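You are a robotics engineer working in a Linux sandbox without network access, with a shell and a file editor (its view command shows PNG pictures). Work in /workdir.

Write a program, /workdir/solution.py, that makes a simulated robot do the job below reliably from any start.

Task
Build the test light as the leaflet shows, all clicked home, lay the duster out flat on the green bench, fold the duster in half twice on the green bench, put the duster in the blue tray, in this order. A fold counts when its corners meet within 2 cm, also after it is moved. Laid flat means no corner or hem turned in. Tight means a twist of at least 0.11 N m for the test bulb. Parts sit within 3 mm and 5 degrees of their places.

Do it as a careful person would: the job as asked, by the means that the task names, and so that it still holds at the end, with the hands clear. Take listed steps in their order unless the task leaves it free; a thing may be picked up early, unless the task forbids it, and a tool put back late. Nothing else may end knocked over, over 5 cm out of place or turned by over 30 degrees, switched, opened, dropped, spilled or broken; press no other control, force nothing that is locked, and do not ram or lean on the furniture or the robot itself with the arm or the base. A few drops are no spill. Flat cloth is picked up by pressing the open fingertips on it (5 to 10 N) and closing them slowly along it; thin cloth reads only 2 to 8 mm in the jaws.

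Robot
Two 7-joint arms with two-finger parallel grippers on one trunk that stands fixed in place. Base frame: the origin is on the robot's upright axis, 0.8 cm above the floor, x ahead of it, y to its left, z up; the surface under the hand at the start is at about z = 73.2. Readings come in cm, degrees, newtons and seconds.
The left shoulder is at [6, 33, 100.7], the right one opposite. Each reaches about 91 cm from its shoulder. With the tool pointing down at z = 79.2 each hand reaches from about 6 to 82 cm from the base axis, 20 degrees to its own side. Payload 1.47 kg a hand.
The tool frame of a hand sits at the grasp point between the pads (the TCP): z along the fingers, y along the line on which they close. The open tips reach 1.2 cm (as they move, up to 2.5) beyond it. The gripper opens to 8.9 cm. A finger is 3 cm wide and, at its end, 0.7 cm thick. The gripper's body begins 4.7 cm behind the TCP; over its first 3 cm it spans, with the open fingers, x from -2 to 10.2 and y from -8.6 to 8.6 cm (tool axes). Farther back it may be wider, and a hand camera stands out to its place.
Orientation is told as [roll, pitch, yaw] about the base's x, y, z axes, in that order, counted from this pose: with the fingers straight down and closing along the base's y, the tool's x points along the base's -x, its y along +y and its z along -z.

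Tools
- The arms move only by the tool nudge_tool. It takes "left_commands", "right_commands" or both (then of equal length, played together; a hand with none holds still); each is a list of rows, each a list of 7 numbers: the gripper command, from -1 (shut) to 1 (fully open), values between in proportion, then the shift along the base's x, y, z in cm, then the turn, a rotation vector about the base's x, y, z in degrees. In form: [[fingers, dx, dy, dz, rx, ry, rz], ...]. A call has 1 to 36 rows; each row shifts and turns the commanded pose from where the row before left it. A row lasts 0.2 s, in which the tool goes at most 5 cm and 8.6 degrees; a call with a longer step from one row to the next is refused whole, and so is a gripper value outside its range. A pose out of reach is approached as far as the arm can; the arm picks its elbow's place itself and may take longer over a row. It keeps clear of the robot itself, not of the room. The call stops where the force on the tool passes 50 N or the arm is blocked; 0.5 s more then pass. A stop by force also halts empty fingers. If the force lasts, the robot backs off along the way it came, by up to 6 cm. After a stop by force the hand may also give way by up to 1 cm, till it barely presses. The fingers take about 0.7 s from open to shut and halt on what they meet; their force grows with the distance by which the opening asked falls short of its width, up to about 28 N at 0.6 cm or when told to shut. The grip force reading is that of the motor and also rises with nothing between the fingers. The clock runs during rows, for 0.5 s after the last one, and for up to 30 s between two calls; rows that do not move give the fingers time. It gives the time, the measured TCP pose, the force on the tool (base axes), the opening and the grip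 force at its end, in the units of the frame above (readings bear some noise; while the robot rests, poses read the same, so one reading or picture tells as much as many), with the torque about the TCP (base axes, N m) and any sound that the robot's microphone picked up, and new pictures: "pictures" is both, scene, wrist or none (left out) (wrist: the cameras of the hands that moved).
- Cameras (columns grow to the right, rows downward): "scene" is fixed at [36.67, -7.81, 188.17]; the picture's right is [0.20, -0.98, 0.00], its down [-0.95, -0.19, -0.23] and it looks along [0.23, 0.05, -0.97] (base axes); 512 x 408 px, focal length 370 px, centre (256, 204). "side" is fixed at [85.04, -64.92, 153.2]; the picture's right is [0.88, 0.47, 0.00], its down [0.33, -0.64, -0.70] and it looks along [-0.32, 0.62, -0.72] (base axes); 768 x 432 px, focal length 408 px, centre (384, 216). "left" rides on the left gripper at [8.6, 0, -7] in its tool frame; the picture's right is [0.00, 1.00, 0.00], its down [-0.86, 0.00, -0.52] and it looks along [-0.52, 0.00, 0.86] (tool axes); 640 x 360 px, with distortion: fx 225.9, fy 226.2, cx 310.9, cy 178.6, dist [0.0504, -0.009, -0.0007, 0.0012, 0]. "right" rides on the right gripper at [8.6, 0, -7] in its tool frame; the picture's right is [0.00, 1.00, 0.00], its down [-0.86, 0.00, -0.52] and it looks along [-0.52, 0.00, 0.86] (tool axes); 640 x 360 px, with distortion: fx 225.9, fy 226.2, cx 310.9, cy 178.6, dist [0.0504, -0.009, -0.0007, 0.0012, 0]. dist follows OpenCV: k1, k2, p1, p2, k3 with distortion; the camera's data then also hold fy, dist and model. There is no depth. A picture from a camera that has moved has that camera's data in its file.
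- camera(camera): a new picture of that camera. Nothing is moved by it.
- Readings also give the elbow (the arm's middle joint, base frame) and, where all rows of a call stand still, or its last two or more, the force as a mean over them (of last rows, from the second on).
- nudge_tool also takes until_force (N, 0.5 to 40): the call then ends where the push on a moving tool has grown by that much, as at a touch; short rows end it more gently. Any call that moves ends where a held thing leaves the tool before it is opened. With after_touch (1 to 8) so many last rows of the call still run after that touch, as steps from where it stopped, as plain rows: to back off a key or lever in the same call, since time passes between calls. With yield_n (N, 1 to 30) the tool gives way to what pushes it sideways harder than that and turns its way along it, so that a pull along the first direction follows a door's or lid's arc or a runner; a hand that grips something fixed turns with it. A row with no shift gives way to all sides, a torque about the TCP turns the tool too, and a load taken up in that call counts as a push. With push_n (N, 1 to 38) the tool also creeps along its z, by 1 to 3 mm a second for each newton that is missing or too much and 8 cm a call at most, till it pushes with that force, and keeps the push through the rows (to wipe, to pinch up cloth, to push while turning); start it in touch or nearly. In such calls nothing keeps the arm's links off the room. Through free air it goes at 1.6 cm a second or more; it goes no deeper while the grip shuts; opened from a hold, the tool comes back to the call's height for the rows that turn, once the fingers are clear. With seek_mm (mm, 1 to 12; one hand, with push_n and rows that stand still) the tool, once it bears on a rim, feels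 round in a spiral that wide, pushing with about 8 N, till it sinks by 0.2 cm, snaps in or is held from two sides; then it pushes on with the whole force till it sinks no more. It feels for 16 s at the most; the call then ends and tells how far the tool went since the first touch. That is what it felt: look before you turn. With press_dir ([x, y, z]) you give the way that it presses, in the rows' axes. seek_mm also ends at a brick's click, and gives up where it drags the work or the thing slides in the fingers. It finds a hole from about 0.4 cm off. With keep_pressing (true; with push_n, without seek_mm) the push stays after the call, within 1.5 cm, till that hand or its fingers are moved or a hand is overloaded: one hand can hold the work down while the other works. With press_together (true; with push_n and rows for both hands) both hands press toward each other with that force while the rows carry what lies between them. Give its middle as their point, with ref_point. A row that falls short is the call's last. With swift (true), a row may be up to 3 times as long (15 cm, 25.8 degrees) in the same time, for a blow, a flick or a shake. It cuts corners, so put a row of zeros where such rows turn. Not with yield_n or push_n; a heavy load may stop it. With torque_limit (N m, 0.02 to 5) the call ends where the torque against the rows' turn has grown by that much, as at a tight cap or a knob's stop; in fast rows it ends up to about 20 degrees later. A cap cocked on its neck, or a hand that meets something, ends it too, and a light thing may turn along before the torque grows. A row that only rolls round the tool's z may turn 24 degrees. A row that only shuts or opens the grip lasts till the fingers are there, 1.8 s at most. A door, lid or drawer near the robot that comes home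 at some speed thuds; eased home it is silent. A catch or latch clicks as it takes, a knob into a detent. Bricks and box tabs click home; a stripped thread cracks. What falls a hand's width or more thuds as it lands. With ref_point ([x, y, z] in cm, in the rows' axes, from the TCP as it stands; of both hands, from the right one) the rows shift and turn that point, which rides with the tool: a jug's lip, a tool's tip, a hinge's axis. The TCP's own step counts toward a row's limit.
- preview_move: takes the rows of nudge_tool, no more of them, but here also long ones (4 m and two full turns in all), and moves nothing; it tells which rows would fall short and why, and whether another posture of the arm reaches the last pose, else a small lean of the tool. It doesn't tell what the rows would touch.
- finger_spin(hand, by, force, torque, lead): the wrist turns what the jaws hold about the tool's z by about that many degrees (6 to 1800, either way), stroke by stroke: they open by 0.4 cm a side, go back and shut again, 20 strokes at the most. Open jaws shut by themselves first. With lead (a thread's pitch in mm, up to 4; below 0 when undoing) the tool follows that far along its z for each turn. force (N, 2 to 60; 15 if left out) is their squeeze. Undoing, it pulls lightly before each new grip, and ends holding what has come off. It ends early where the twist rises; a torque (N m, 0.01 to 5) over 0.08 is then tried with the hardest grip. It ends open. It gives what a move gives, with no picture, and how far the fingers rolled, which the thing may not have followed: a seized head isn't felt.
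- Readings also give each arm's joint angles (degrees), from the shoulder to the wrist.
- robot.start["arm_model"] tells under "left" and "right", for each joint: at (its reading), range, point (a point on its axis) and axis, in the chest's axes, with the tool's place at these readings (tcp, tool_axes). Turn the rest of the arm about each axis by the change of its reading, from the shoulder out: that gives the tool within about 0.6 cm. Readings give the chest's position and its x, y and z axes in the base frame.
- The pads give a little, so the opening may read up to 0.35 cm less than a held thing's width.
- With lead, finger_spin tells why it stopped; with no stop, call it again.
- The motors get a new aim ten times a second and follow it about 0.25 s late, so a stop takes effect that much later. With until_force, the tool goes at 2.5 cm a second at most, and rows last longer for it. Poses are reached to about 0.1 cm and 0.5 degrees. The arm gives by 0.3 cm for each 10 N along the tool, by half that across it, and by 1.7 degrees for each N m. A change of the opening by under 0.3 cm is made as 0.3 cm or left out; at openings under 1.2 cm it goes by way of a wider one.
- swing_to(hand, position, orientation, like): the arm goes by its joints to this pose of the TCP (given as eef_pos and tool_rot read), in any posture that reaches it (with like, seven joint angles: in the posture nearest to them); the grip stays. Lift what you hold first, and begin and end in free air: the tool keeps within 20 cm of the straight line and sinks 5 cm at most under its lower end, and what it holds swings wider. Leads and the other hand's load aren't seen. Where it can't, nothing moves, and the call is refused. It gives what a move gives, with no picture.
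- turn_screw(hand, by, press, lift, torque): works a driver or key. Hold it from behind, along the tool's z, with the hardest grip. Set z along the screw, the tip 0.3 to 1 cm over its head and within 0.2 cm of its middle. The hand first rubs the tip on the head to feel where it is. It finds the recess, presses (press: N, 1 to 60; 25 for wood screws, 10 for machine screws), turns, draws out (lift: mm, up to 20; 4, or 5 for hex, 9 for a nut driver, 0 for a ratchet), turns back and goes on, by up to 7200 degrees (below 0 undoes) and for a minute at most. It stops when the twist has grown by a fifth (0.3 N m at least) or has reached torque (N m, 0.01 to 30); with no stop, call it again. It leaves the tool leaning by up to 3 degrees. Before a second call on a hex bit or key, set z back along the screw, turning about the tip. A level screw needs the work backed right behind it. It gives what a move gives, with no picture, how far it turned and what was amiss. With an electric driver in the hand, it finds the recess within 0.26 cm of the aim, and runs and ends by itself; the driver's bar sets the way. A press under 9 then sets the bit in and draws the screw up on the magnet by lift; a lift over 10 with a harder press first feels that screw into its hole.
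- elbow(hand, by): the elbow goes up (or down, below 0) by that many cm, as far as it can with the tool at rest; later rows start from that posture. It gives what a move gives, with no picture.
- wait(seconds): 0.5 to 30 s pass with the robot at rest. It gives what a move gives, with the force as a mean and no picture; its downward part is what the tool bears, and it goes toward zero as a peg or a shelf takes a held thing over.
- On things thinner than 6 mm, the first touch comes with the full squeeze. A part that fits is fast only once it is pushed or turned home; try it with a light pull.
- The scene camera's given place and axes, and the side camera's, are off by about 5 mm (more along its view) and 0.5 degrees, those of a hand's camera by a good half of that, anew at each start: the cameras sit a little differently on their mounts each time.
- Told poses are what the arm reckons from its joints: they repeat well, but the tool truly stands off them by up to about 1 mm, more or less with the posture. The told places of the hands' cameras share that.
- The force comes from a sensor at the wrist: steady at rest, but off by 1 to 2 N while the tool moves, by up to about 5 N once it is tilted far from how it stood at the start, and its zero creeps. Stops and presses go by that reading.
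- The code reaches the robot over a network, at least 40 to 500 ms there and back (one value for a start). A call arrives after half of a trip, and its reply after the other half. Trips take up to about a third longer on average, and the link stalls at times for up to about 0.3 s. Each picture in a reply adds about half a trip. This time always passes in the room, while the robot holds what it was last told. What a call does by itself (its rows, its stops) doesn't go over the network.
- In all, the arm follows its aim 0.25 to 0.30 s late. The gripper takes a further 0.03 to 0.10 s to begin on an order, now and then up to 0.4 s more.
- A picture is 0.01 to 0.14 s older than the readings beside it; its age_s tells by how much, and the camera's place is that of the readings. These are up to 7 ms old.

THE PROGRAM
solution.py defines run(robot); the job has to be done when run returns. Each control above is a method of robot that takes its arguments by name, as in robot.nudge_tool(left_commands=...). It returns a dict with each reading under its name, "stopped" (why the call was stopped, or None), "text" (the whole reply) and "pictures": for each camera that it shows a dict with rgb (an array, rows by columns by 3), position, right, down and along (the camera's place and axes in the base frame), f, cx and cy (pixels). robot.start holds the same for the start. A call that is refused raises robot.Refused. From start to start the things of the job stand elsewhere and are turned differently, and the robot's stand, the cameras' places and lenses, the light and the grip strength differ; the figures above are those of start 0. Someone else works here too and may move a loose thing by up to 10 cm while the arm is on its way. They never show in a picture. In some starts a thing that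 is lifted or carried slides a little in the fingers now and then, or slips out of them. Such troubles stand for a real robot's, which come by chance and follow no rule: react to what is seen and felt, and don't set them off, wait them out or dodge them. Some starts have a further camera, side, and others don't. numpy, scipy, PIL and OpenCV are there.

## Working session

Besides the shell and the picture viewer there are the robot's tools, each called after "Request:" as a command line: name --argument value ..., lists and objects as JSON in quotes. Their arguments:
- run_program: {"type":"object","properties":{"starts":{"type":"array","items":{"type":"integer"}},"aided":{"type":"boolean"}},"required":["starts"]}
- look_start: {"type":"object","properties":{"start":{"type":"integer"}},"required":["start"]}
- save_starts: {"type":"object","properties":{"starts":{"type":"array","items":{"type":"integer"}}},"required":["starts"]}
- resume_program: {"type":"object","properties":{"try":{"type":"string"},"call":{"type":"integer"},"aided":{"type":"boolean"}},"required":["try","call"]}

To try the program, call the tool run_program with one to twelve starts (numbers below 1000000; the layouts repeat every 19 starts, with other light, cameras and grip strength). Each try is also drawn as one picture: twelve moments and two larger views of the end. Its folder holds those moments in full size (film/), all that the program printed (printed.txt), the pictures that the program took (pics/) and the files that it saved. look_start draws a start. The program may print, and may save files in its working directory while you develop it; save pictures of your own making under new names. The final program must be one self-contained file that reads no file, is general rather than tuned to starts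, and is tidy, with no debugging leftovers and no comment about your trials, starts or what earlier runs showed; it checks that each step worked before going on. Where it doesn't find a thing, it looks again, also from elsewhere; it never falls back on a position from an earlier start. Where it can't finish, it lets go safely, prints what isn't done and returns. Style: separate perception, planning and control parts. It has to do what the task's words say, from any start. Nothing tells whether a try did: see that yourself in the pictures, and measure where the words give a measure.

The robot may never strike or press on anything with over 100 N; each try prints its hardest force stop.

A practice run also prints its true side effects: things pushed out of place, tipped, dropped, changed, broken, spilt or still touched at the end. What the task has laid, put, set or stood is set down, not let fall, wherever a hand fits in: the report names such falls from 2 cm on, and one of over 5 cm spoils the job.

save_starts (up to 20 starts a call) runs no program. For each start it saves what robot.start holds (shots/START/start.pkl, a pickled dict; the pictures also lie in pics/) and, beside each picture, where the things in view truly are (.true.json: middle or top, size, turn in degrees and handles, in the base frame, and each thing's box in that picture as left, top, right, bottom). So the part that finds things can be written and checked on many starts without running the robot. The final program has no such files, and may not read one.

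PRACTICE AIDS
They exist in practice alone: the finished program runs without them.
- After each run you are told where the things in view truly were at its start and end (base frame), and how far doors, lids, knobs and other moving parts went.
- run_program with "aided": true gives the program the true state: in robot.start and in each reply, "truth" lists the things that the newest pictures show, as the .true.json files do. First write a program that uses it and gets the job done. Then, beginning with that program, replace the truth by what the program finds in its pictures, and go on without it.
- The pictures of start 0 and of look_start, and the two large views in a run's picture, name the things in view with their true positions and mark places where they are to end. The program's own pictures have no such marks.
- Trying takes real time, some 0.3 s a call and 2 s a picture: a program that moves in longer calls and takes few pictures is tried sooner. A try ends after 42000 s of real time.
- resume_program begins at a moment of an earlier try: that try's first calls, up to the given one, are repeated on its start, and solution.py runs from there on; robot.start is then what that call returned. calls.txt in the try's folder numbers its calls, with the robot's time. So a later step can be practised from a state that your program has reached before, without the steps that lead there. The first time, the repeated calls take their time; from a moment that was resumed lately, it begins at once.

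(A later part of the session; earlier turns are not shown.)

```bash
cd /workdir && ls src dev && wc -l src/*.py && cat build.sh
```

```text
dev:
a1.py
base0.py
cal0.py
ch.py
cl0.py
crops.py
e1.py
e2.py
e3.py
e3h.py
e4.py
e5.py
e6.py
e7.py
e8.py
fake.py
hooks.py
kin0.py
lay.py
lib.py
mont.py
pic.py
pv.py
t1.py
t2.py
tops.py
trace.py

src:
00_head.py
10_models.py
20_view.py
24_board.py
26_parts.py
28_bench.py
40_arm.py
45_space.py
50_grasp.py
60_hand.py
70_cell.py
75_build.py
  108 src/00_head.py
  152 src/10_models.py
   97 src/20_view.py
   65 src/24_board.py
   89 src/26_parts.py
   72 src/28_bench.py
   62 src/40_arm.py
  130 src/45_space.py
  207 src/50_grasp.py
  176 src/60_hand.py
   87 src/70_cell.py
  258 src/75_build.py
 1503 total
#!/bin/bash
cd /workdir
if [ $# -eq 0 ]; then cat src/*.py > solution.py; else cat src/*.py dev/hooks.py "$@" > solution.py; fi
cat src/*.py dev/hooks.py > dev/lib.py
python -m py_compile solution.py
```

```bash
cd /workdir && cat src/00_head.py src/10_models.py src/20_view.py
```

```text
"""Build the test light, lay the duster flat, fold it twice and put it in the tray.

Lengths are in cm and angles in degrees. Poses are 4x4 matrices. All planning is done in the
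work frame: its origin lies on the bench top under the middle of the test light's board,
x points to the back of the bench, y to the left and z up.
"""
import itertools
import re
from dataclasses import dataclass
from functools import cached_property

import cv2
import numpy as np
from scipy import ndimage, optimize
from scipy.spatial import ConvexHull, cKDTree
from scipy.spatial.transform import Rotation

# ======================================================================================
# Geometry
# ======================================================================================

UP = np.array([0.0, 0.0, 1.0])
TOOL_DOWN = np.diag([-1.0, 1.0, -1.0])


class Failure(Exception):
    """A step of the job can't be finished."""


class Mishap(Exception):
    """One action went wrong; the step may look again and go on."""


def unit(v):
    v = np.asarray(v, float)
    return v / np.maximum(np.linalg.norm(v, axis=-1, keepdims=True), 1e-12)


def length(v):
    return np.linalg.norm(v, axis=-1)


def wrap(angle):
    return (angle + 180) % 360 - 180


def bearing(v):
    v = np.asarray(v)
    return np.degrees(np.arctan2(v[..., 1], v[..., 0]))


def heading(angle):
    a = np.radians(angle)
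    return np.stack([np.cos(a), np.sin(a)], -1)


def at_height(xy, z):
    xy = np.asarray(xy, float)[..., :2]
    return np.concatenate([xy, np.zeros_like(xy[..., :1]) + np.asarray(z)[..., None]], -1)


def turn(vector):
    return Rotation.from_rotvec(np.asarray(vector, float), degrees=True).as_matrix()


def turn_vector(rotation):
    return Rotation.from_matrix(rotation).as_rotvec(degrees=True)


def pose_of(position=(0, 0, 0), rotation=np.eye(3)):
    position, rotation = np.asarray(position, float), np.asarray(rotation, float)
    pose = np.zeros(np.broadcast_shapes(position.shape[:-1], rotation.shape[:-2]) + (4, 4))
    pose[..., :3, :3], pose[..., :3, 3], pose[..., 3, 3] = rotation, position, 1
    return pose


def inverse(pose):
    return np.linalg.inv(pose)


def apply(pose, points):
    return np.asarray(points, float) @ pose[:3, :3].T + pose[:3, 3]


def shifted(pose, offset):
    return pose_of(offset) @ pose


def raised(pose, dz):
    return shifted(pose, UP * dz)


def attitude(azimuth, lean=(0, 0)):
    """Tool rotation: the camera side faces `azimuth`, the fingers lean by the level vector `lean`."""
    return turn([lean[1], -lean[0], 0]) @ turn(UP * (azimuth + 180)) @ TOOL_DOWN


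def azimuth_and_lean(rotation):
    axis = rotation[:3, 2]
    lean = unit(axis[:2]) * np.degrees(np.arctan2(length(axis[:2]), -axis[2]))
    return bearing(turn([-lean[1], lean[0], 0]) @ rotation[:3, 0]), lean


def grid(low, high, step):
    """Points of a level raster, indexed [x, y]."""
    return np.stack(np.meshgrid(*(np.arange(a, b + step / 2, step) for a, b in zip(low, high)), indexing="ij"), -1)


# ======================================================================================
# Shapes of the gripper, the kit, the duster and the tray
# ======================================================================================

FULL_OPENING = 8.88
PAD_HALF_WIDTH = 1.55
ARM_STIFFNESS = 4.5e4  # N cm per radian, about the shoulder.
BOARD_SIZE = np.array([9.0, 18.0, 2.2])
RIM_TOP = 2.8
USUAL_BENCH_HEIGHT = 74
BULB_PITCH = 0.36
DUSTER_SIDE = 27.4
TRAY_SIDE, TRAY_HEIGHT, TRAY_FLOOR = 20.0, 2.8, 0.4
CLUTTER_EDGE_HEIGHT, CLUTTER_HEIGHT = 3.6, 7
LEAFLET_HEIGHT, LEAFLET_SLOPE = 28, 2.5
BACK_ROW = 44  # From this far behind the bench's front edge, things may rise as the leaflet does.


def tip_reach(opening):
    """How far the fingertips stand beyond the TCP."""
    return np.interp(opening, [0, 2.2, 3.3, 4.39, 5.5, 6.68, 7.8, 8.88], [2.5, 2.54, 2.48, 2.37, 2.2, 1.96, 1.63, 1.22])


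def tips_at(point, rotation, opening=0.0):
    """The tool pose that puts the fingertips at a point."""
    return pose_of(np.asarray(point, float) - rotation[..., :3, 2] * tip_reach(opening), rotation[..., :3, :3])


def gripper_boxes(opening):
    """Low and high corners of boxes round one half of the gripper; the other half is mirrored in y."""
    tip, pad = tip_reach(opening), opening / 2
    return np.array([[(-PAD_HALF_WIDTH, pad, tip - 4), (PAD_HALF_WIDTH, pad + 0.68, tip)],
                     [(-0.9, pad, tip - 4), (0.9, pad + 1.25, tip - 0.85)],
                     [(-1.4, pad, tip - 5.2), (1.4, pad + 2.4, tip - 3.9)],
                     [(-1.3, 0.6 * pad, -8.5), (1.3, min(pad + 4.9, 8.6), tip - 5.2)],
                     [(-3.4, -1, -26), (3.4, 5.1, -4.3)],
                     [(-6, -1, -26), (5, 3.5, -7.4)],
                     [(5, -1, -12), (11.8, 1.9, -6)]])


def box(low, high):
    return np.array(list(itertools.product(*zip(low, high))), float)


def slab(size_x, size_y, bottom, top):
    return box((-size_x / 2, -size_y / 2, bottom), (size_x / 2, size_y / 2, top))


def lathe(*profile, angles=range(0, 360, 15)):
    """Corners of a body turned about z from (height, radius) pairs."""
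    return np.concatenate([at_height(heading(np.array(angles)) * radius, z) for z, radius in profile])


def tube(inner, outer, bottom, top):
    return [lathe(*itertools.product((bottom, top), (inner, outer)), angles=(a, a + 10, a + 20)) for a in range(0, 360, 20)]


def fence(size_x, size_y, wall, bottom, top):
    x, y = size_x / 2, size_y / 2
    walls = box((x, -y, bottom), (x + wall, y, top)), box((-x, y, bottom), (x, y + wall, top))
    return [corners * [side, side, 1] for side in (1, -1) for corners in walls]


def skin(pieces, step=0.4):
    """Points spread over the faces of convex pieces."""
    points = []
    for piece in pieces:
        count = int(length(np.ptp(piece, axis=0)) / step) + 1
        weights = np.array([(i, j, count - i - j) for i in range(count + 1) for j in range(count + 1 - i)]) / count
        points.append((weights @ piece[ConvexHull(piece).simplices]).reshape(-1, 3))
    points = np.concatenate(points)
    return points[np.unique(np.round(points / step), axis=0, return_index=True)[1]]


@dataclass(eq=False)
class Part:
    """A part of the kit. Its frame has the origin under its middle and z up, as it sits in the test light."""

    name: str
    pieces: list
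    colour: str
    seat: np.ndarray
    grip_height: float
    is_round: bool = True
    is_marked: bool = True
    tilts: tuple = (0, 90, 180)
    seat_floor: float = 0.85
    seat_depth: float = 0.6

    def __post_init__(self):
        self.corners = np.concatenate(self.pieces)
        self.size = np.ptp(self.corners, axis=0)
        self.skin = skin(self.pieces)

    def middle(self, pose):
        return pose[..., :3, 3] + pose[..., :3, 2] * self.size[2] / 2

    def at(self, pose):
        return [apply(pose, piece) for piece in self.pieces]

    def resting(self, place, yaw, tilt):
        """Its pose on the bench top; when it lies, its foot points along `yaw`."""
        rotation = turn(UP * (yaw - 90)) @ turn([tilt, 0, 0])
        lowest = (self.corners @ rotation[2]).min()
        return pose_of(at_height(place[:2] - rotation[:2, 2] * self.size[2] / 2, -lowest), rotation)

    def reversed(self, pose):
        """The lying pose turned end for end."""
        return pose_of(self.middle(pose), turn(UP * 180)) @ shifted(pose, -self.middle(pose))


def tilt_of(pose):
    return np.degrees(np.arccos(np.clip(pose[..., 2, 2], -1, 1)))


GLOBE_RADIUS, GLOBE_HEIGHT = 2.25, 5.55
GLOBE = lathe(*[(GLOBE_HEIGHT + z, r) for z, r in heading(np.arange(8, 180, 20.5)) * GLOBE_RADIUS])
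HOLDER = Part("bulb holder", [lathe((0, 1.9), (1.8, 1.9)), lathe((1.8, 1.65), (4, 1.65))], "brown",
              pose_of((0, 5.2, 2.2)), 3.3)
RING = Part("skirt ring", tube(1.8, 2.3, 0, 1.8), "pale", pose_of((0, 5.2, 4.0)), 1.4,
            is_marked=False, tilts=(0,), seat_floor=0.15, seat_depth=2.2)
BULB = Part("test bulb", [lathe((0, 0.6), (0.2, 1.25), (2.4, 1.25)), lathe((2.4, 1.3), (4.6, 2.03)), GLOBE], "pale",
            pose_of((0, 5.2, 4.75)), GLOBE_HEIGHT, is_marked=False, tilts=(0, 80), seat_depth=1.45)
SWITCH = Part("switch", [slab(4, 2.2, 0, 2.0), slab(2.4, 1.3, 2.0, 2.3)], "pale",
              pose_of((0, -0.5, 2.2)), 1.7, is_round=False)
FUSE = Part("fuse bridge", [slab(3.6, 1.4, 0, 2.15)], "black",
            pose_of((2, -5.8, 2.2), turn(UP * 90)), 1.7, is_round=False)
PROBE = Part("probe terminal", [lathe((0, 0.7), (2.2, 0.7))], "blue", pose_of((-2, -7, 2.2)), 1.7)
NEON = Part("pilot neon", [lathe((0, 0.7), (1.55, 0.7), (1.88, 0.5), (2.06, 0.1))], "red",
            pose_of((-2, -4, 2.2)), 1.3, is_marked=False, tilts=(0, 90))
KIT = (HOLDER, RING, BULB, SWITCH, FUSE, PROBE, NEON)
BOARD = slab(*BOARD_SIZE[:2], 0, BOARD_SIZE[2])


def support(places):
    """The height of what a part rests on: the board's top or the bench."""
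    return np.all(np.abs(np.asarray(places)[..., :2]) < BOARD_SIZE[:2] / 2, -1) * BOARD_SIZE[2]


def rim(part, wall):
    """The pale rim round a part's seat on the board."""
    width, depth = part.size[:2] + 0.12
    height = RIM_TOP - BOARD_SIZE[2]
    pieces = tube(width / 2, width / 2 + wall, 0, height) if part.is_round else fence(width, depth, wall, 0, height)
    return [apply(part.seat, piece) for piece in pieces]


RIMS = {part: rim(part, 0.6 if part is HOLDER else 0.3) for part in (HOLDER, SWITCH, FUSE, PROBE, NEON)}
BOARD_SKIN = skin([BOARD] + [piece for pieces in RIMS.values() for piece in pieces])
TIGHT_BULB = pose_of((0, 5.2, 4.05))


# ======================================================================================
# Perception
# ======================================================================================


class View:
    """One picture with the camera that took it, placed in the work frame."""

    def __init__(self, picture, pose, tool=None, opening=None):
        self.rgb = np.ascontiguousarray(picture["rgb"])
        self.focal = np.array([picture["f"], picture.get("fy", picture["f"])])
        self.centre = np.array([picture["cx"], picture["cy"]])
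        self.distortion = np.array(picture.get("dist", np.zeros(5)), float)
        self.pose, self.tool, self.opening = pose, tool, opening

    @staticmethod
    def told_pose(picture):
        axes = np.column_stack([picture["right"], picture["down"], picture["along"]])
        return pose_of(picture["position"], turn(turn_vector(axes)))

    @property
    def eye(self):
        return self.pose[:3, 3]

    def project(self, points):
        local = (np.asarray(points, float) - self.eye) @ self.pose[:3, :3]
        x, y = np.moveaxis(local[..., :2] / np.maximum(local[..., 2:], 0.2), -1, 0)
        k1, k2, p1, p2, k3 = self.distortion
        r = np.minimum(x * x + y * y, 4)
        gain = 1 + r * (k1 + r * (k2 + r * k3)) + 2 * np.clip(p1 * y + p2 * x, -0.1, 0.1)
        return np.stack([x * gain + p2 * r, y * gain + p1 * r], -1) * self.focal + self.centre

    def rays(self, pixels):
        flat = ((np.asarray(pixels, float) - self.centre) / self.focal).reshape(-1, 1, 2)
        ideal = cv2.undistortPoints(flat, np.eye(3), self.distortion).reshape(np.shape(pixels))
        return unit(at_height(ideal, 1)) @ self.pose[:3, :3].T

    def on_level(self, pixels, z):
        """Where the pixels' rays meet the level plane at height z."""
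        rays = self.rays(pixels)
        return self.eye + rays * (z - self.eye[2]) / np.minimum(rays[..., 2:], -1e-3)

    @cached_property
    def unhidden(self):
        """1 where the picture shows the room, 0 where the hand's own fingers are in the way."""
        mask = np.ones(self.rgb.shape[:2], np.uint8)
        if self.tool is not None:
            for corners, side in itertools.product(gripper_boxes(self.opening)[:5], (1, -1)):
                pixels = self.project(apply(self.tool, box(*corners) * [1, side, 1]))
                cv2.fillConvexPoly(mask, cv2.convexHull(np.clip(pixels, -4000, 4000).astype(np.int32)), 0)
        return cv2.erode(mask, np.ones((9, 9), np.uint8), borderValue=0).astype(np.float32)

    @cached_property
    def colours(self):
        """A mask for each colour name. Colours are judged against the bench's green, which evens out the light."""
        red, green, blue = np.moveaxis(np.log(cv2.GaussianBlur(self.rgb.astype(np.float32), (0, 0), 0.7) + 6), -1, 0)
        shades = np.stack([red - green, blue - green, green])
        bench = np.all(np.abs(shades[:2] + 0.24) < 0.22, 0) & (shades[0] + shades[1] < -0.25) & (green > 3.6)
        usual = np.median(shades[:, bench], 1) if bench.sum() > 2000 else np.array([-0.17, -0.21, 4.75])
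        warmth, blueness, light = shades - usual[:, None, None]
        masks = {"green": (warmth < 0.115 + 0.12 * np.minimum(light + 0.7, 0)) & (np.abs(blueness + 0.08) < 0.32),
                 "blue": (blueness - warmth > 0.45) & (light > -1.8),
                 "red": (warmth > 0.8) & (warmth + light > -0.6) & (blueness > -0.4),
                 "yellow": (blueness < -0.4) & (warmth + 0.3 * blueness < 0.33)}
        rest = ~np.any(list(masks.values()), 0)
        masks["wood"] = rest & (warmth > 0.42) & (blueness < -0.1) & (light > -1.0)
        masks["brown"] = rest & ~masks["wood"] & ((warmth > 0.25) & (light < 0.1) | (light < -1.7))
        masks["black"] = rest & (warmth < 0.28) & (light < np.minimum(6 * (blueness - 0.13), 0).clip(-0.8))
        masks["pale"] = rest & (warmth < 0.34) & (np.abs(blueness) < 0.25) & (light > -0.85)
        masks["pale"] = masks["pale"] * np.where(masks["black"], 0.4, 1)
        return {name: (mask * self.unhidden).astype(np.float32) for name, mask in masks.items()}

    def sample(self, image, points, outside=0.0):
        """Values of an image of this view at the given points."""
        pixels = self.project(points).astype(np.float32)
        table = pixels.reshape(-1, pixels.shape[-2], 2)
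        values = cv2.remap(image, table, None, cv2.INTER_LINEAR, borderValue=(outside,) * 4)
        return values.reshape(pixels.shape[:-1] + image.shape[2:])

    def window(self, points, margin):
        """Left, top, width and height of the part of the picture round the points."""
        pixels = np.clip(self.project(points), -margin, np.array(self.rgb.shape[1::-1]) + margin)
        return tuple(int(v) for v in (*(pixels.min(0) - margin), *(np.ptp(pixels, axis=0) + 2 * margin)))

    def silhouette(self, pieces, window):
        """How much of each pixel of the window the convex pieces cover."""
        canvas = np.zeros((4 * window[3], 4 * window[2]), np.uint8)
        pixels = np.clip((self.project(np.concatenate(pieces)) - window[:2]) * 4 + 1.5, -1e4, 1e4)
        for corners in np.split(np.round(16 * pixels).astype(np.int32), np.cumsum([len(p) for p in pieces])[:-1]):
            cv2.fillConvexPoly(canvas, cv2.convexHull(corners), 255, shift=4)
        return cv2.resize(canvas, window[2:], interpolation=cv2.INTER_AREA) / np.float32(255)


def cut_out(image, window):
    return cv2.warpAffine(image, np.float32([[1, 0, -window[0]], [0, 1, -window[1]]]), window[2:])
```

```bash
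cd /workdir && cat src/24_board.py src/26_parts.py src/28_bench.py src/40_arm.py
```

```text
def find_board(views, low, high, heights, yaws, cell):
    """The pose of the wooden rectangle that is most like the board, and the share of it that is seen."""
    places, best = grid(low, high, cell), (-np.inf, None)
    offsets = grid((-13, -13), (13, 13), cell)
    for height in heights:
        points = at_height(places, height + BOARD_SIZE[2])
        wood, green = (sum(view.sample(view.colours[name], points) for view in views) for name in ("wood", "green"))
        wood, green = (layer / np.maximum(wood + green, 1) for layer in (wood, green))
        for yaw in yaws:
            beyond = np.max(np.abs(offsets @ turn(UP * yaw)[:2, :2]) - BOARD_SIZE[:2] / 2, -1)
            inside = np.clip(0.5 - beyond / cell, 0, 1)
            likeness = (cv2.filter2D(wood, -1, 2 * inside - (beyond < 2.5), borderType=cv2.BORDER_CONSTANT)
                        - cv2.filter2D(green, -1, inside)) / inside.sum()
            index = np.unravel_index(np.argmax(likeness), likeness.shape)
            if likeness[index] > best[0]:
                best = likeness[index], pose_of(at_height(places[index], height), turn(UP * yaw))
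    return best[::-1]


def match_rims(view, pieces, reach):
    """The shift in pixels from where the rims should be in the view to where they are, and how well they match."""
    left, top, width, height = window = view.window(np.concatenate(pieces), 4)
    tops = [piece[piece[:, 2] > RIM_TOP - 0.01] for piece in pieces]
    template = 0.45 * view.silhouette(pieces, window) + 0.55 * view.silhouette(tops, window)
    if np.sum(template * cut_out(view.unhidden, window)) <= 0.97 * template.sum():
        return np.zeros(2), 0
    area = cut_out(view.rgb[..., 2], (left - reach, top - reach, width + 2 * reach, height + 2 * reach))
    match = cv2.matchTemplate(area.astype(np.float32), cv2.GaussianBlur(template, (0, 0), 0.8), cv2.TM_CCOEFF_NORMED)
    _, best, _, (x, y) = cv2.minMaxLoc(match[1:-1, 1:-1])
    before, at, after = np.stack([match[y + 1, x:x + 3], match[y:y + 3, x + 1]], 1)
    return np.array([x, y]) + 1 - reach + (after - before) / np.maximum(4 * at - 2 * (before + after), 1e-6), best


def calibrate(views, told_mount):
    """Fits the board's pose and the camera's mount to the rims in one hand's views, and corrects the views."""
    tools = [view.tool for view in views]

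    def place(guess):
        board, mount = pose_of(guess[:3], turn(UP * guess[3])), told_mount @ pose_of(guess[4:7], turn(guess[7:]))
        for view, tool in zip(views, tools):
            view.tool = inverse(board) @ tool
            view.pose = view.tool @ mount
        return board, mount

    def misses(guess):
        place(guess)
        return np.concatenate([view.project(point) - pixel for view, point, pixel in sightings] + [guess[4:]]) / 0.3

    guess = np.zeros(10)
    for reach in (18, 6, 3):
        place(guess)
        sightings = []
        for view, (part, pieces) in itertools.product(views, RIMS.items()):
            shift, match = match_rims(view, pieces, reach)
            point = at_height(part.seat[:3, 3], RIM_TOP)
            if match > 0.6:
                sightings.append((view, point, view.project(point) + shift))
        if len(sightings) < min(3 * len(views), 12):
            raise Mishap("the board's seats aren't seen clearly")
        guess = optimize.least_squares(misses, guess, loss="soft_l1", f_scale=2).x
    if np.median(np.abs(misses(guess))) > 2:
        raise Mishap("the pictures of the board disagree")
    return place(guess)


class Finder:
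    """Fits a part's silhouette to the pixels of its colour in some views."""

    def __init__(self, part, views, known=()):
        """`known` are pieces of other things of the same colour, which don't count."""
        self.part, self.layers = part, []
        for view in views:
            counted = view.unhidden.copy()
            if len(known):
                counted *= cv2.erode(1 - view.silhouette(known, (0, 0, *counted.shape[::-1])), np.ones((4, 4)))
            own, green = view.colours[part.colour] * counted, view.colours["green"]
            evidence = own - (own == 0) * (0.3 + 0.7 * green) * counted
            self.layers.append((view, own, counted, cv2.GaussianBlur(evidence, (0, 0), 1.2)))

    def overlap(self, pose):
        pieces, total = self.part.at(pose), 0
        for view, _, _, evidence in self.layers:
            window = view.window(np.concatenate(pieces), 1)
            total += np.vdot(view.silhouette(pieces, window), cut_out(evidence, window))
        return float(total)

    def quality(self, pose):
        """1 where the silhouettes are full of the part's colour and there is none round them; 0 for no likeness."""
        pieces, sums = self.part.at(pose), np.full((2, 2), 1e-6)
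        for view, own, counted, _ in self.layers:
            margin = int(0.7 * view.focal[0] / length(view.eye - pose[:3, 3])) + 2
            window = view.window(np.concatenate(pieces), margin)
            inside, own, counted = view.silhouette(pieces, window), cut_out(own, window), cut_out(counted, window)
            around = cv2.dilate(inside, np.ones((2 * margin, 2 * margin))) - cv2.dilate(inside, np.ones((3, 3)))
            telling = np.maximum(own > 0, 0.5 + 0.5 * cut_out(view.colours["green"], window))
            sums += [[np.vdot(inside, own), np.vdot(inside, counted * telling)],
                     [np.vdot(around, own), np.vdot(around, counted)]]
        return sums[0, 0] / (sums[0, 1] + 10) - 2 * sums[1, 0] / (sums[1, 1] + 10)

    def refine(self, pose, resting=True, stride=0.4):
        """The best pose near the given one: slid and turned on its support, or else free in space."""
        middle, per_cm = self.part.middle(pose), 100 / self.part.size.max()
        free = [0, 1, 5] if resting else list(range(6))
        if resting and self.part.is_round and abs(pose[2, 2]) > 0.99:
            free = [0, 1]

        def moved(values):
            change = np.eye(6)[:, free] @ values
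            return pose_of(middle + change[:3], turn(change[3:] * per_cm)) @ shifted(pose, -middle)

        simplex = np.vstack([np.zeros(len(free)), stride * np.eye(len(free))])
        return moved(optimize.minimize(lambda values: -self.overlap(moved(values)), simplex[0], method="Nelder-Mead",
                                       options={"initial_simplex": simplex, "xatol": stride / 30, "fatol": np.inf}).x)

    def marks(self, pose):
        """Above 0 if the face that would be the part's top shows its bore, strip or rocker; below 0 if it is plain."""
        spots = grid((-1, -1), (1, 1), 0.1).reshape(-1, 2)
        spots = spots[length(spots) <= (1 if self.part.is_round else 2)]
        points = apply(pose, at_height(spots * (0.45 * self.part.size[:2] - 0.22), self.part.size[2] - 0.05))
        slope, total = at_height(spots, 1), 0
        for view, *_ in self.layers:
            sight = view.eye - points.mean(0)
            if unit(sight) @ pose[:3, 2] > 0.02 * max(length(sight), 17) and view.sample(view.unhidden, points).min() == 1:
                shades = np.log(view.sample(view.rgb, points) + 40.0)
                contrast = np.std(shades - slope @ np.linalg.lstsq(slope, shades)[0])
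                total += min(contrast / 0.021 - 2, 1 - 10 * view.sample(view.colours["green"], points).mean())
        return np.clip(total, -1, 1) * self.part.is_marked

    def fit(self, place):
        """The likeliest way in which the part rests at about that place, and by how much it beats the next one."""
        poses = []
        for tilt in self.part.tilts:
            yaws = [0] if self.part.is_round and tilt in (0, 180) else range(0, 360, 30)
            guesses = [raised(self.part.resting(place, yaw, tilt), support(place)) for yaw in yaws]
            poses.append(self.refine(max(guesses, key=self.overlap), stride=self.part.size.max() / 5))
            if 0 < tilt < 180:
                poses.append(self.refine(self.part.reversed(poses[-1])))
        overlaps = np.array([self.overlap(pose) for pose in poses])
        scores = overlaps / np.abs(overlaps).max(initial=1) + 0.12 * np.array([self.marks(pose) for pose in poses])
        return poses[np.argmax(scores)], np.diff(np.sort(np.r_[-1, scores]))[-1]

    def search(self, low, high):
        """Poses within the rectangle at which the part may lie, the likeliest first."""
        cell, radius = 0.3, self.part.size.mean() / 2
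        places = grid(low, high, cell)
        points = at_height(places, support(places) + self.part.size.min() * 0.6)
        own, counted = (sum(layer[0].sample(layer[k], points) for layer in self.layers) for k in (1, 2))
        share = own / np.maximum(counted, 1)
        blobs = ndimage.gaussian_filter(share, 0.8 * radius / cell) - 1.5 * ndimage.gaussian_filter(share, 2 * radius / cell)
        peaks = (blobs == ndimage.maximum_filter(blobs, int(2 * radius / cell))) & (blobs > 0.03)
        poses = [self.fit(place)[0] for place in places[peaks][np.argsort(-blobs[peaks])[:6]]]
        return [pose for pose in sorted(poses, key=self.quality, reverse=True) if self.quality(pose) > 0.3]


def bench_extent(views):
    """Low and high corner of the part of the bench top that is seen round the board."""
    places = grid((-45, -60), (70, 110), 0.5)
    green = np.max([view.sample(view.colours["green"], at_height(places, 0)) for view in views], 0) > 0.5
    patches, _ = ndimage.label(ndimage.binary_opening(green, iterations=2))
    top = patches == np.argmax(np.bincount(patches.ravel())[1:]) + 1
    xs, ys = places[top.sum(1) > 16, 0, 0], places[0, top.sum(0) > 16, 1]
    return np.array([xs[0], ys[0]]), np.array([xs[-1], ys[-1]])


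def find_clutter(views, known, low, high):
    """Points on whatever stands on the bench besides the known pieces: all space through which no green is seen."""
    places = grid(np.maximum(low + 1.5, -40), np.minimum(high - 1.5, (34, 90)), 0.6)
    heights = np.r_[np.arange(0.3, CLUTTER_HEIGHT, 0.7), np.arange(CLUTTER_HEIGHT + 1, LEAFLET_HEIGHT, 1.5)]
    layers = []
    for view in views:
        explained = cv2.dilate(view.silhouette(known, (0, 0, *view.unhidden.shape[::-1])), np.ones((7, 7)))
        layers.append(np.dstack([view.colours["green"], view.unhidden * explained, view.unhidden * (1 - explained)]))
    solid = np.zeros(places.shape[:2] + heights.shape, bool)
    for level, height in enumerate(heights):
        seen = np.max([view.sample(layer, at_height(places, height)) for view, layer in zip(views, layers)], 0) > 0.5
        green, explained, unexplained = np.moveaxis(seen, -1, 0)
        below = solid[..., level - 1] if level else ndimage.binary_opening(~green & (unexplained | ~explained))
        solid[..., level] = below & ~green
    tallest = np.minimum(CLUTTER_EDGE_HEIGHT + 0.3 * ndimage.distance_transform_edt(solid[..., 0]), CLUTTER_HEIGHT)
    solid &= heights < (tallest + LEAFLET_SLOPE * np.maximum(places[..., 0] - low[0] - BACK_ROW, 0))[..., None]
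    sides, tops = (solid & ~ndimage.binary_erosion(solid, np.ones(shape)) for shape in ((3, 3, 1), (1, 1, 3)))
    tops[::2], tops[:, ::2], tops[..., 0] = False, False, False
    x, y, z = np.nonzero(sides | tops)
    return at_height(places[x, y], heights[z])


class Scene:
    """What is known of the bench: its extent, the parts' poses and everything else that stands on it."""

    def __init__(self, views):
        self.low, self.high = bench_extent(views)
        self.poses, self.fitted = {}, []
        self.clutter = find_clutter(views, self.pieces(), self.low, self.high)

    def pieces(self):
        fixed = [BOARD] + [piece for pieces in RIMS.values() for piece in pieces]
        return fixed + [piece for part, pose in self.poses.items() for piece in part.at(pose)]

    def finder(self, part, views, among=None):
        alike = [other for other in (self.poses if among is None else among) if other.colour == part.colour]
        known = [piece for other in alike if other is not part for piece in other.at(self.poses[other])]
        return Finder(part, views, known + [piece for rim in RIMS.values() for piece in rim if part.colour == "pale"])

    def update(self, views, low, high):
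        """Finds the loose parts within the rectangle anew, each at a place of its own, and then the clutter."""
        self.poses = {part: self.poses[part] for part in self.fitted}
        sightings = []
        for part in (part for part in KIT if part not in self.fitted):
            finder = self.finder(part, views, self.fitted)
            poses = finder.search(np.maximum(low, self.low + 1), high)[:3]
            sightings.append([(part, pose, finder.quality(pose) - 0.45) for pose in poses] + [None])

        def worth(choice):
            found = [sighting for sighting in choice if sighting]
            clash = any(length(a.middle(pose_a) - b.middle(pose_b)) < 0.4 * (a.size[:2].min() + b.size[:2].min())
                        for (a, pose_a, _), (b, pose_b, _) in itertools.combinations(found, 2))
            return -1 if clash else sum(excess * abs(excess) for _, _, excess in found)

        self.poses.update(sighting[:2] for sighting in max(itertools.product(*sightings), key=worth) if sighting)
        self.clutter = find_clutter(views, self.pieces(), self.low, self.high)

    def space(self, without=(), board=True):
        parts = [apply(pose, part.skin) for part, pose in self.poses.items() if part not in without]
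        return Space(np.concatenate([self.clutter] + parts + [BOARD_SKIN] * board), self.high[1] + 0.5)


# ======================================================================================
# Planning
# ======================================================================================


class Arm:
    """Kinematics of one arm in the base frame, for many postures at once."""

    def __init__(self, start, side):
        model, chest = start["arm_model"][side], np.array(start["chest position"])
        self.zero = np.array(model["at"])
        self.low, self.high = np.array(model["range"]).T
        self.points, self.axes = np.array(model["point"]) + chest, unit(model["axis"])
        self.tool = pose_of(np.array(model["tcp"]) + chest, turn(turn_vector(np.array(model["tool_axes"]).T)))
        self.shoulder = self.points[0]

    def chain(self, joints):
        """Tool poses, joint places and joint axes for postures of shape (n, 7)."""
        motion = np.broadcast_to(np.eye(4), (len(joints), 4, 4))
        places, axes = [], []
        for point, axis, angle in zip(self.points, self.axes, (joints - self.zero).T):
            places.append(motion[:, :3, :3] @ point + motion[:, :3, 3])
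            axes.append(motion[:, :3, :3] @ axis)
            rotation = turn(angle[:, None] * axis)
            motion = motion @ pose_of(point - rotation @ point, rotation)
        return motion @ self.tool, np.stack(places, 1), np.stack(axes, 1)

    def refine(self, joints, poses, rounds, ease=np.ones(7)):
        """Moves the postures toward the tool poses, and tells which get there with room to spare."""
        for _ in range(rounds):
            tool, places, axes = self.chain(joints)
            twist = np.radians(turn_vector(poses[:, :3, :3] @ np.swapaxes(tool[:, :3, :3], 1, 2)))
            error = np.concatenate([(poses[:, :3, 3] - tool[:, :3, 3]) / 30, twist], 1)
            rates = np.concatenate([np.cross(axes, tool[:, None, :3, 3] - places) / 30, axes], 2) * ease[:, None]
            normal = rates @ np.swapaxes(rates, 1, 2) + 1e-3 * np.eye(7)
            step = ease * np.degrees(np.linalg.solve(normal, rates @ error[..., None])[..., 0])
            joints = joints + step * np.minimum(1, 20 / (np.abs(step).max(1, keepdims=True) + 1e-9))
        inside = np.all((joints > self.low + 3) & (joints < self.high - 3), 1)
        return joints, inside & (length(error) < 2e-3) & (joints[:, 3] > 24) & (joints[:, 3] < 168)

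    def solve(self, poses):
        """Elbow-up postures for tool poses (n, 4, 4), and which of them are reached."""
        joints = np.tile([0.0, 15, 0, 105, 0, 60, 0], (len(poses), 1))
        wrist = poses[:, :3, 3] - 24 * poses[:, :3, 2]
        joints[:, 0] = bearing(wrist - self.shoulder) * np.sign(self.axes[0, 2])
        tool, _, axes = self.chain(joints)
        roll = np.swapaxes(tool[:, :3, :3], 1, 2) @ poses[:, :3, :3]
        sense = np.sign(np.sum(axes[:, 6] * tool[:, :3, 2], 1))
        joints[:, 6] = sense * np.degrees(np.arctan2(roll[:, 1, 0] - roll[:, 0, 1], roll[:, 0, 0] + roll[:, 1, 1]))
        return self.refine(joints, poses, 16, np.array([1, 1, 0.5, 1, 1, 1, 1]))

    def follow(self, joints, poses):
        """The postures that the arm passes from `joints` along the poses, or None if it can't follow them."""
        postures = [np.array([joints], float)]
        for pose in poses:
            posture, reached = self.refine(postures[-1], pose[None], 4)
            if not reached[0]:
                return None
            postures.append(posture)
        return np.concatenate(postures)
```

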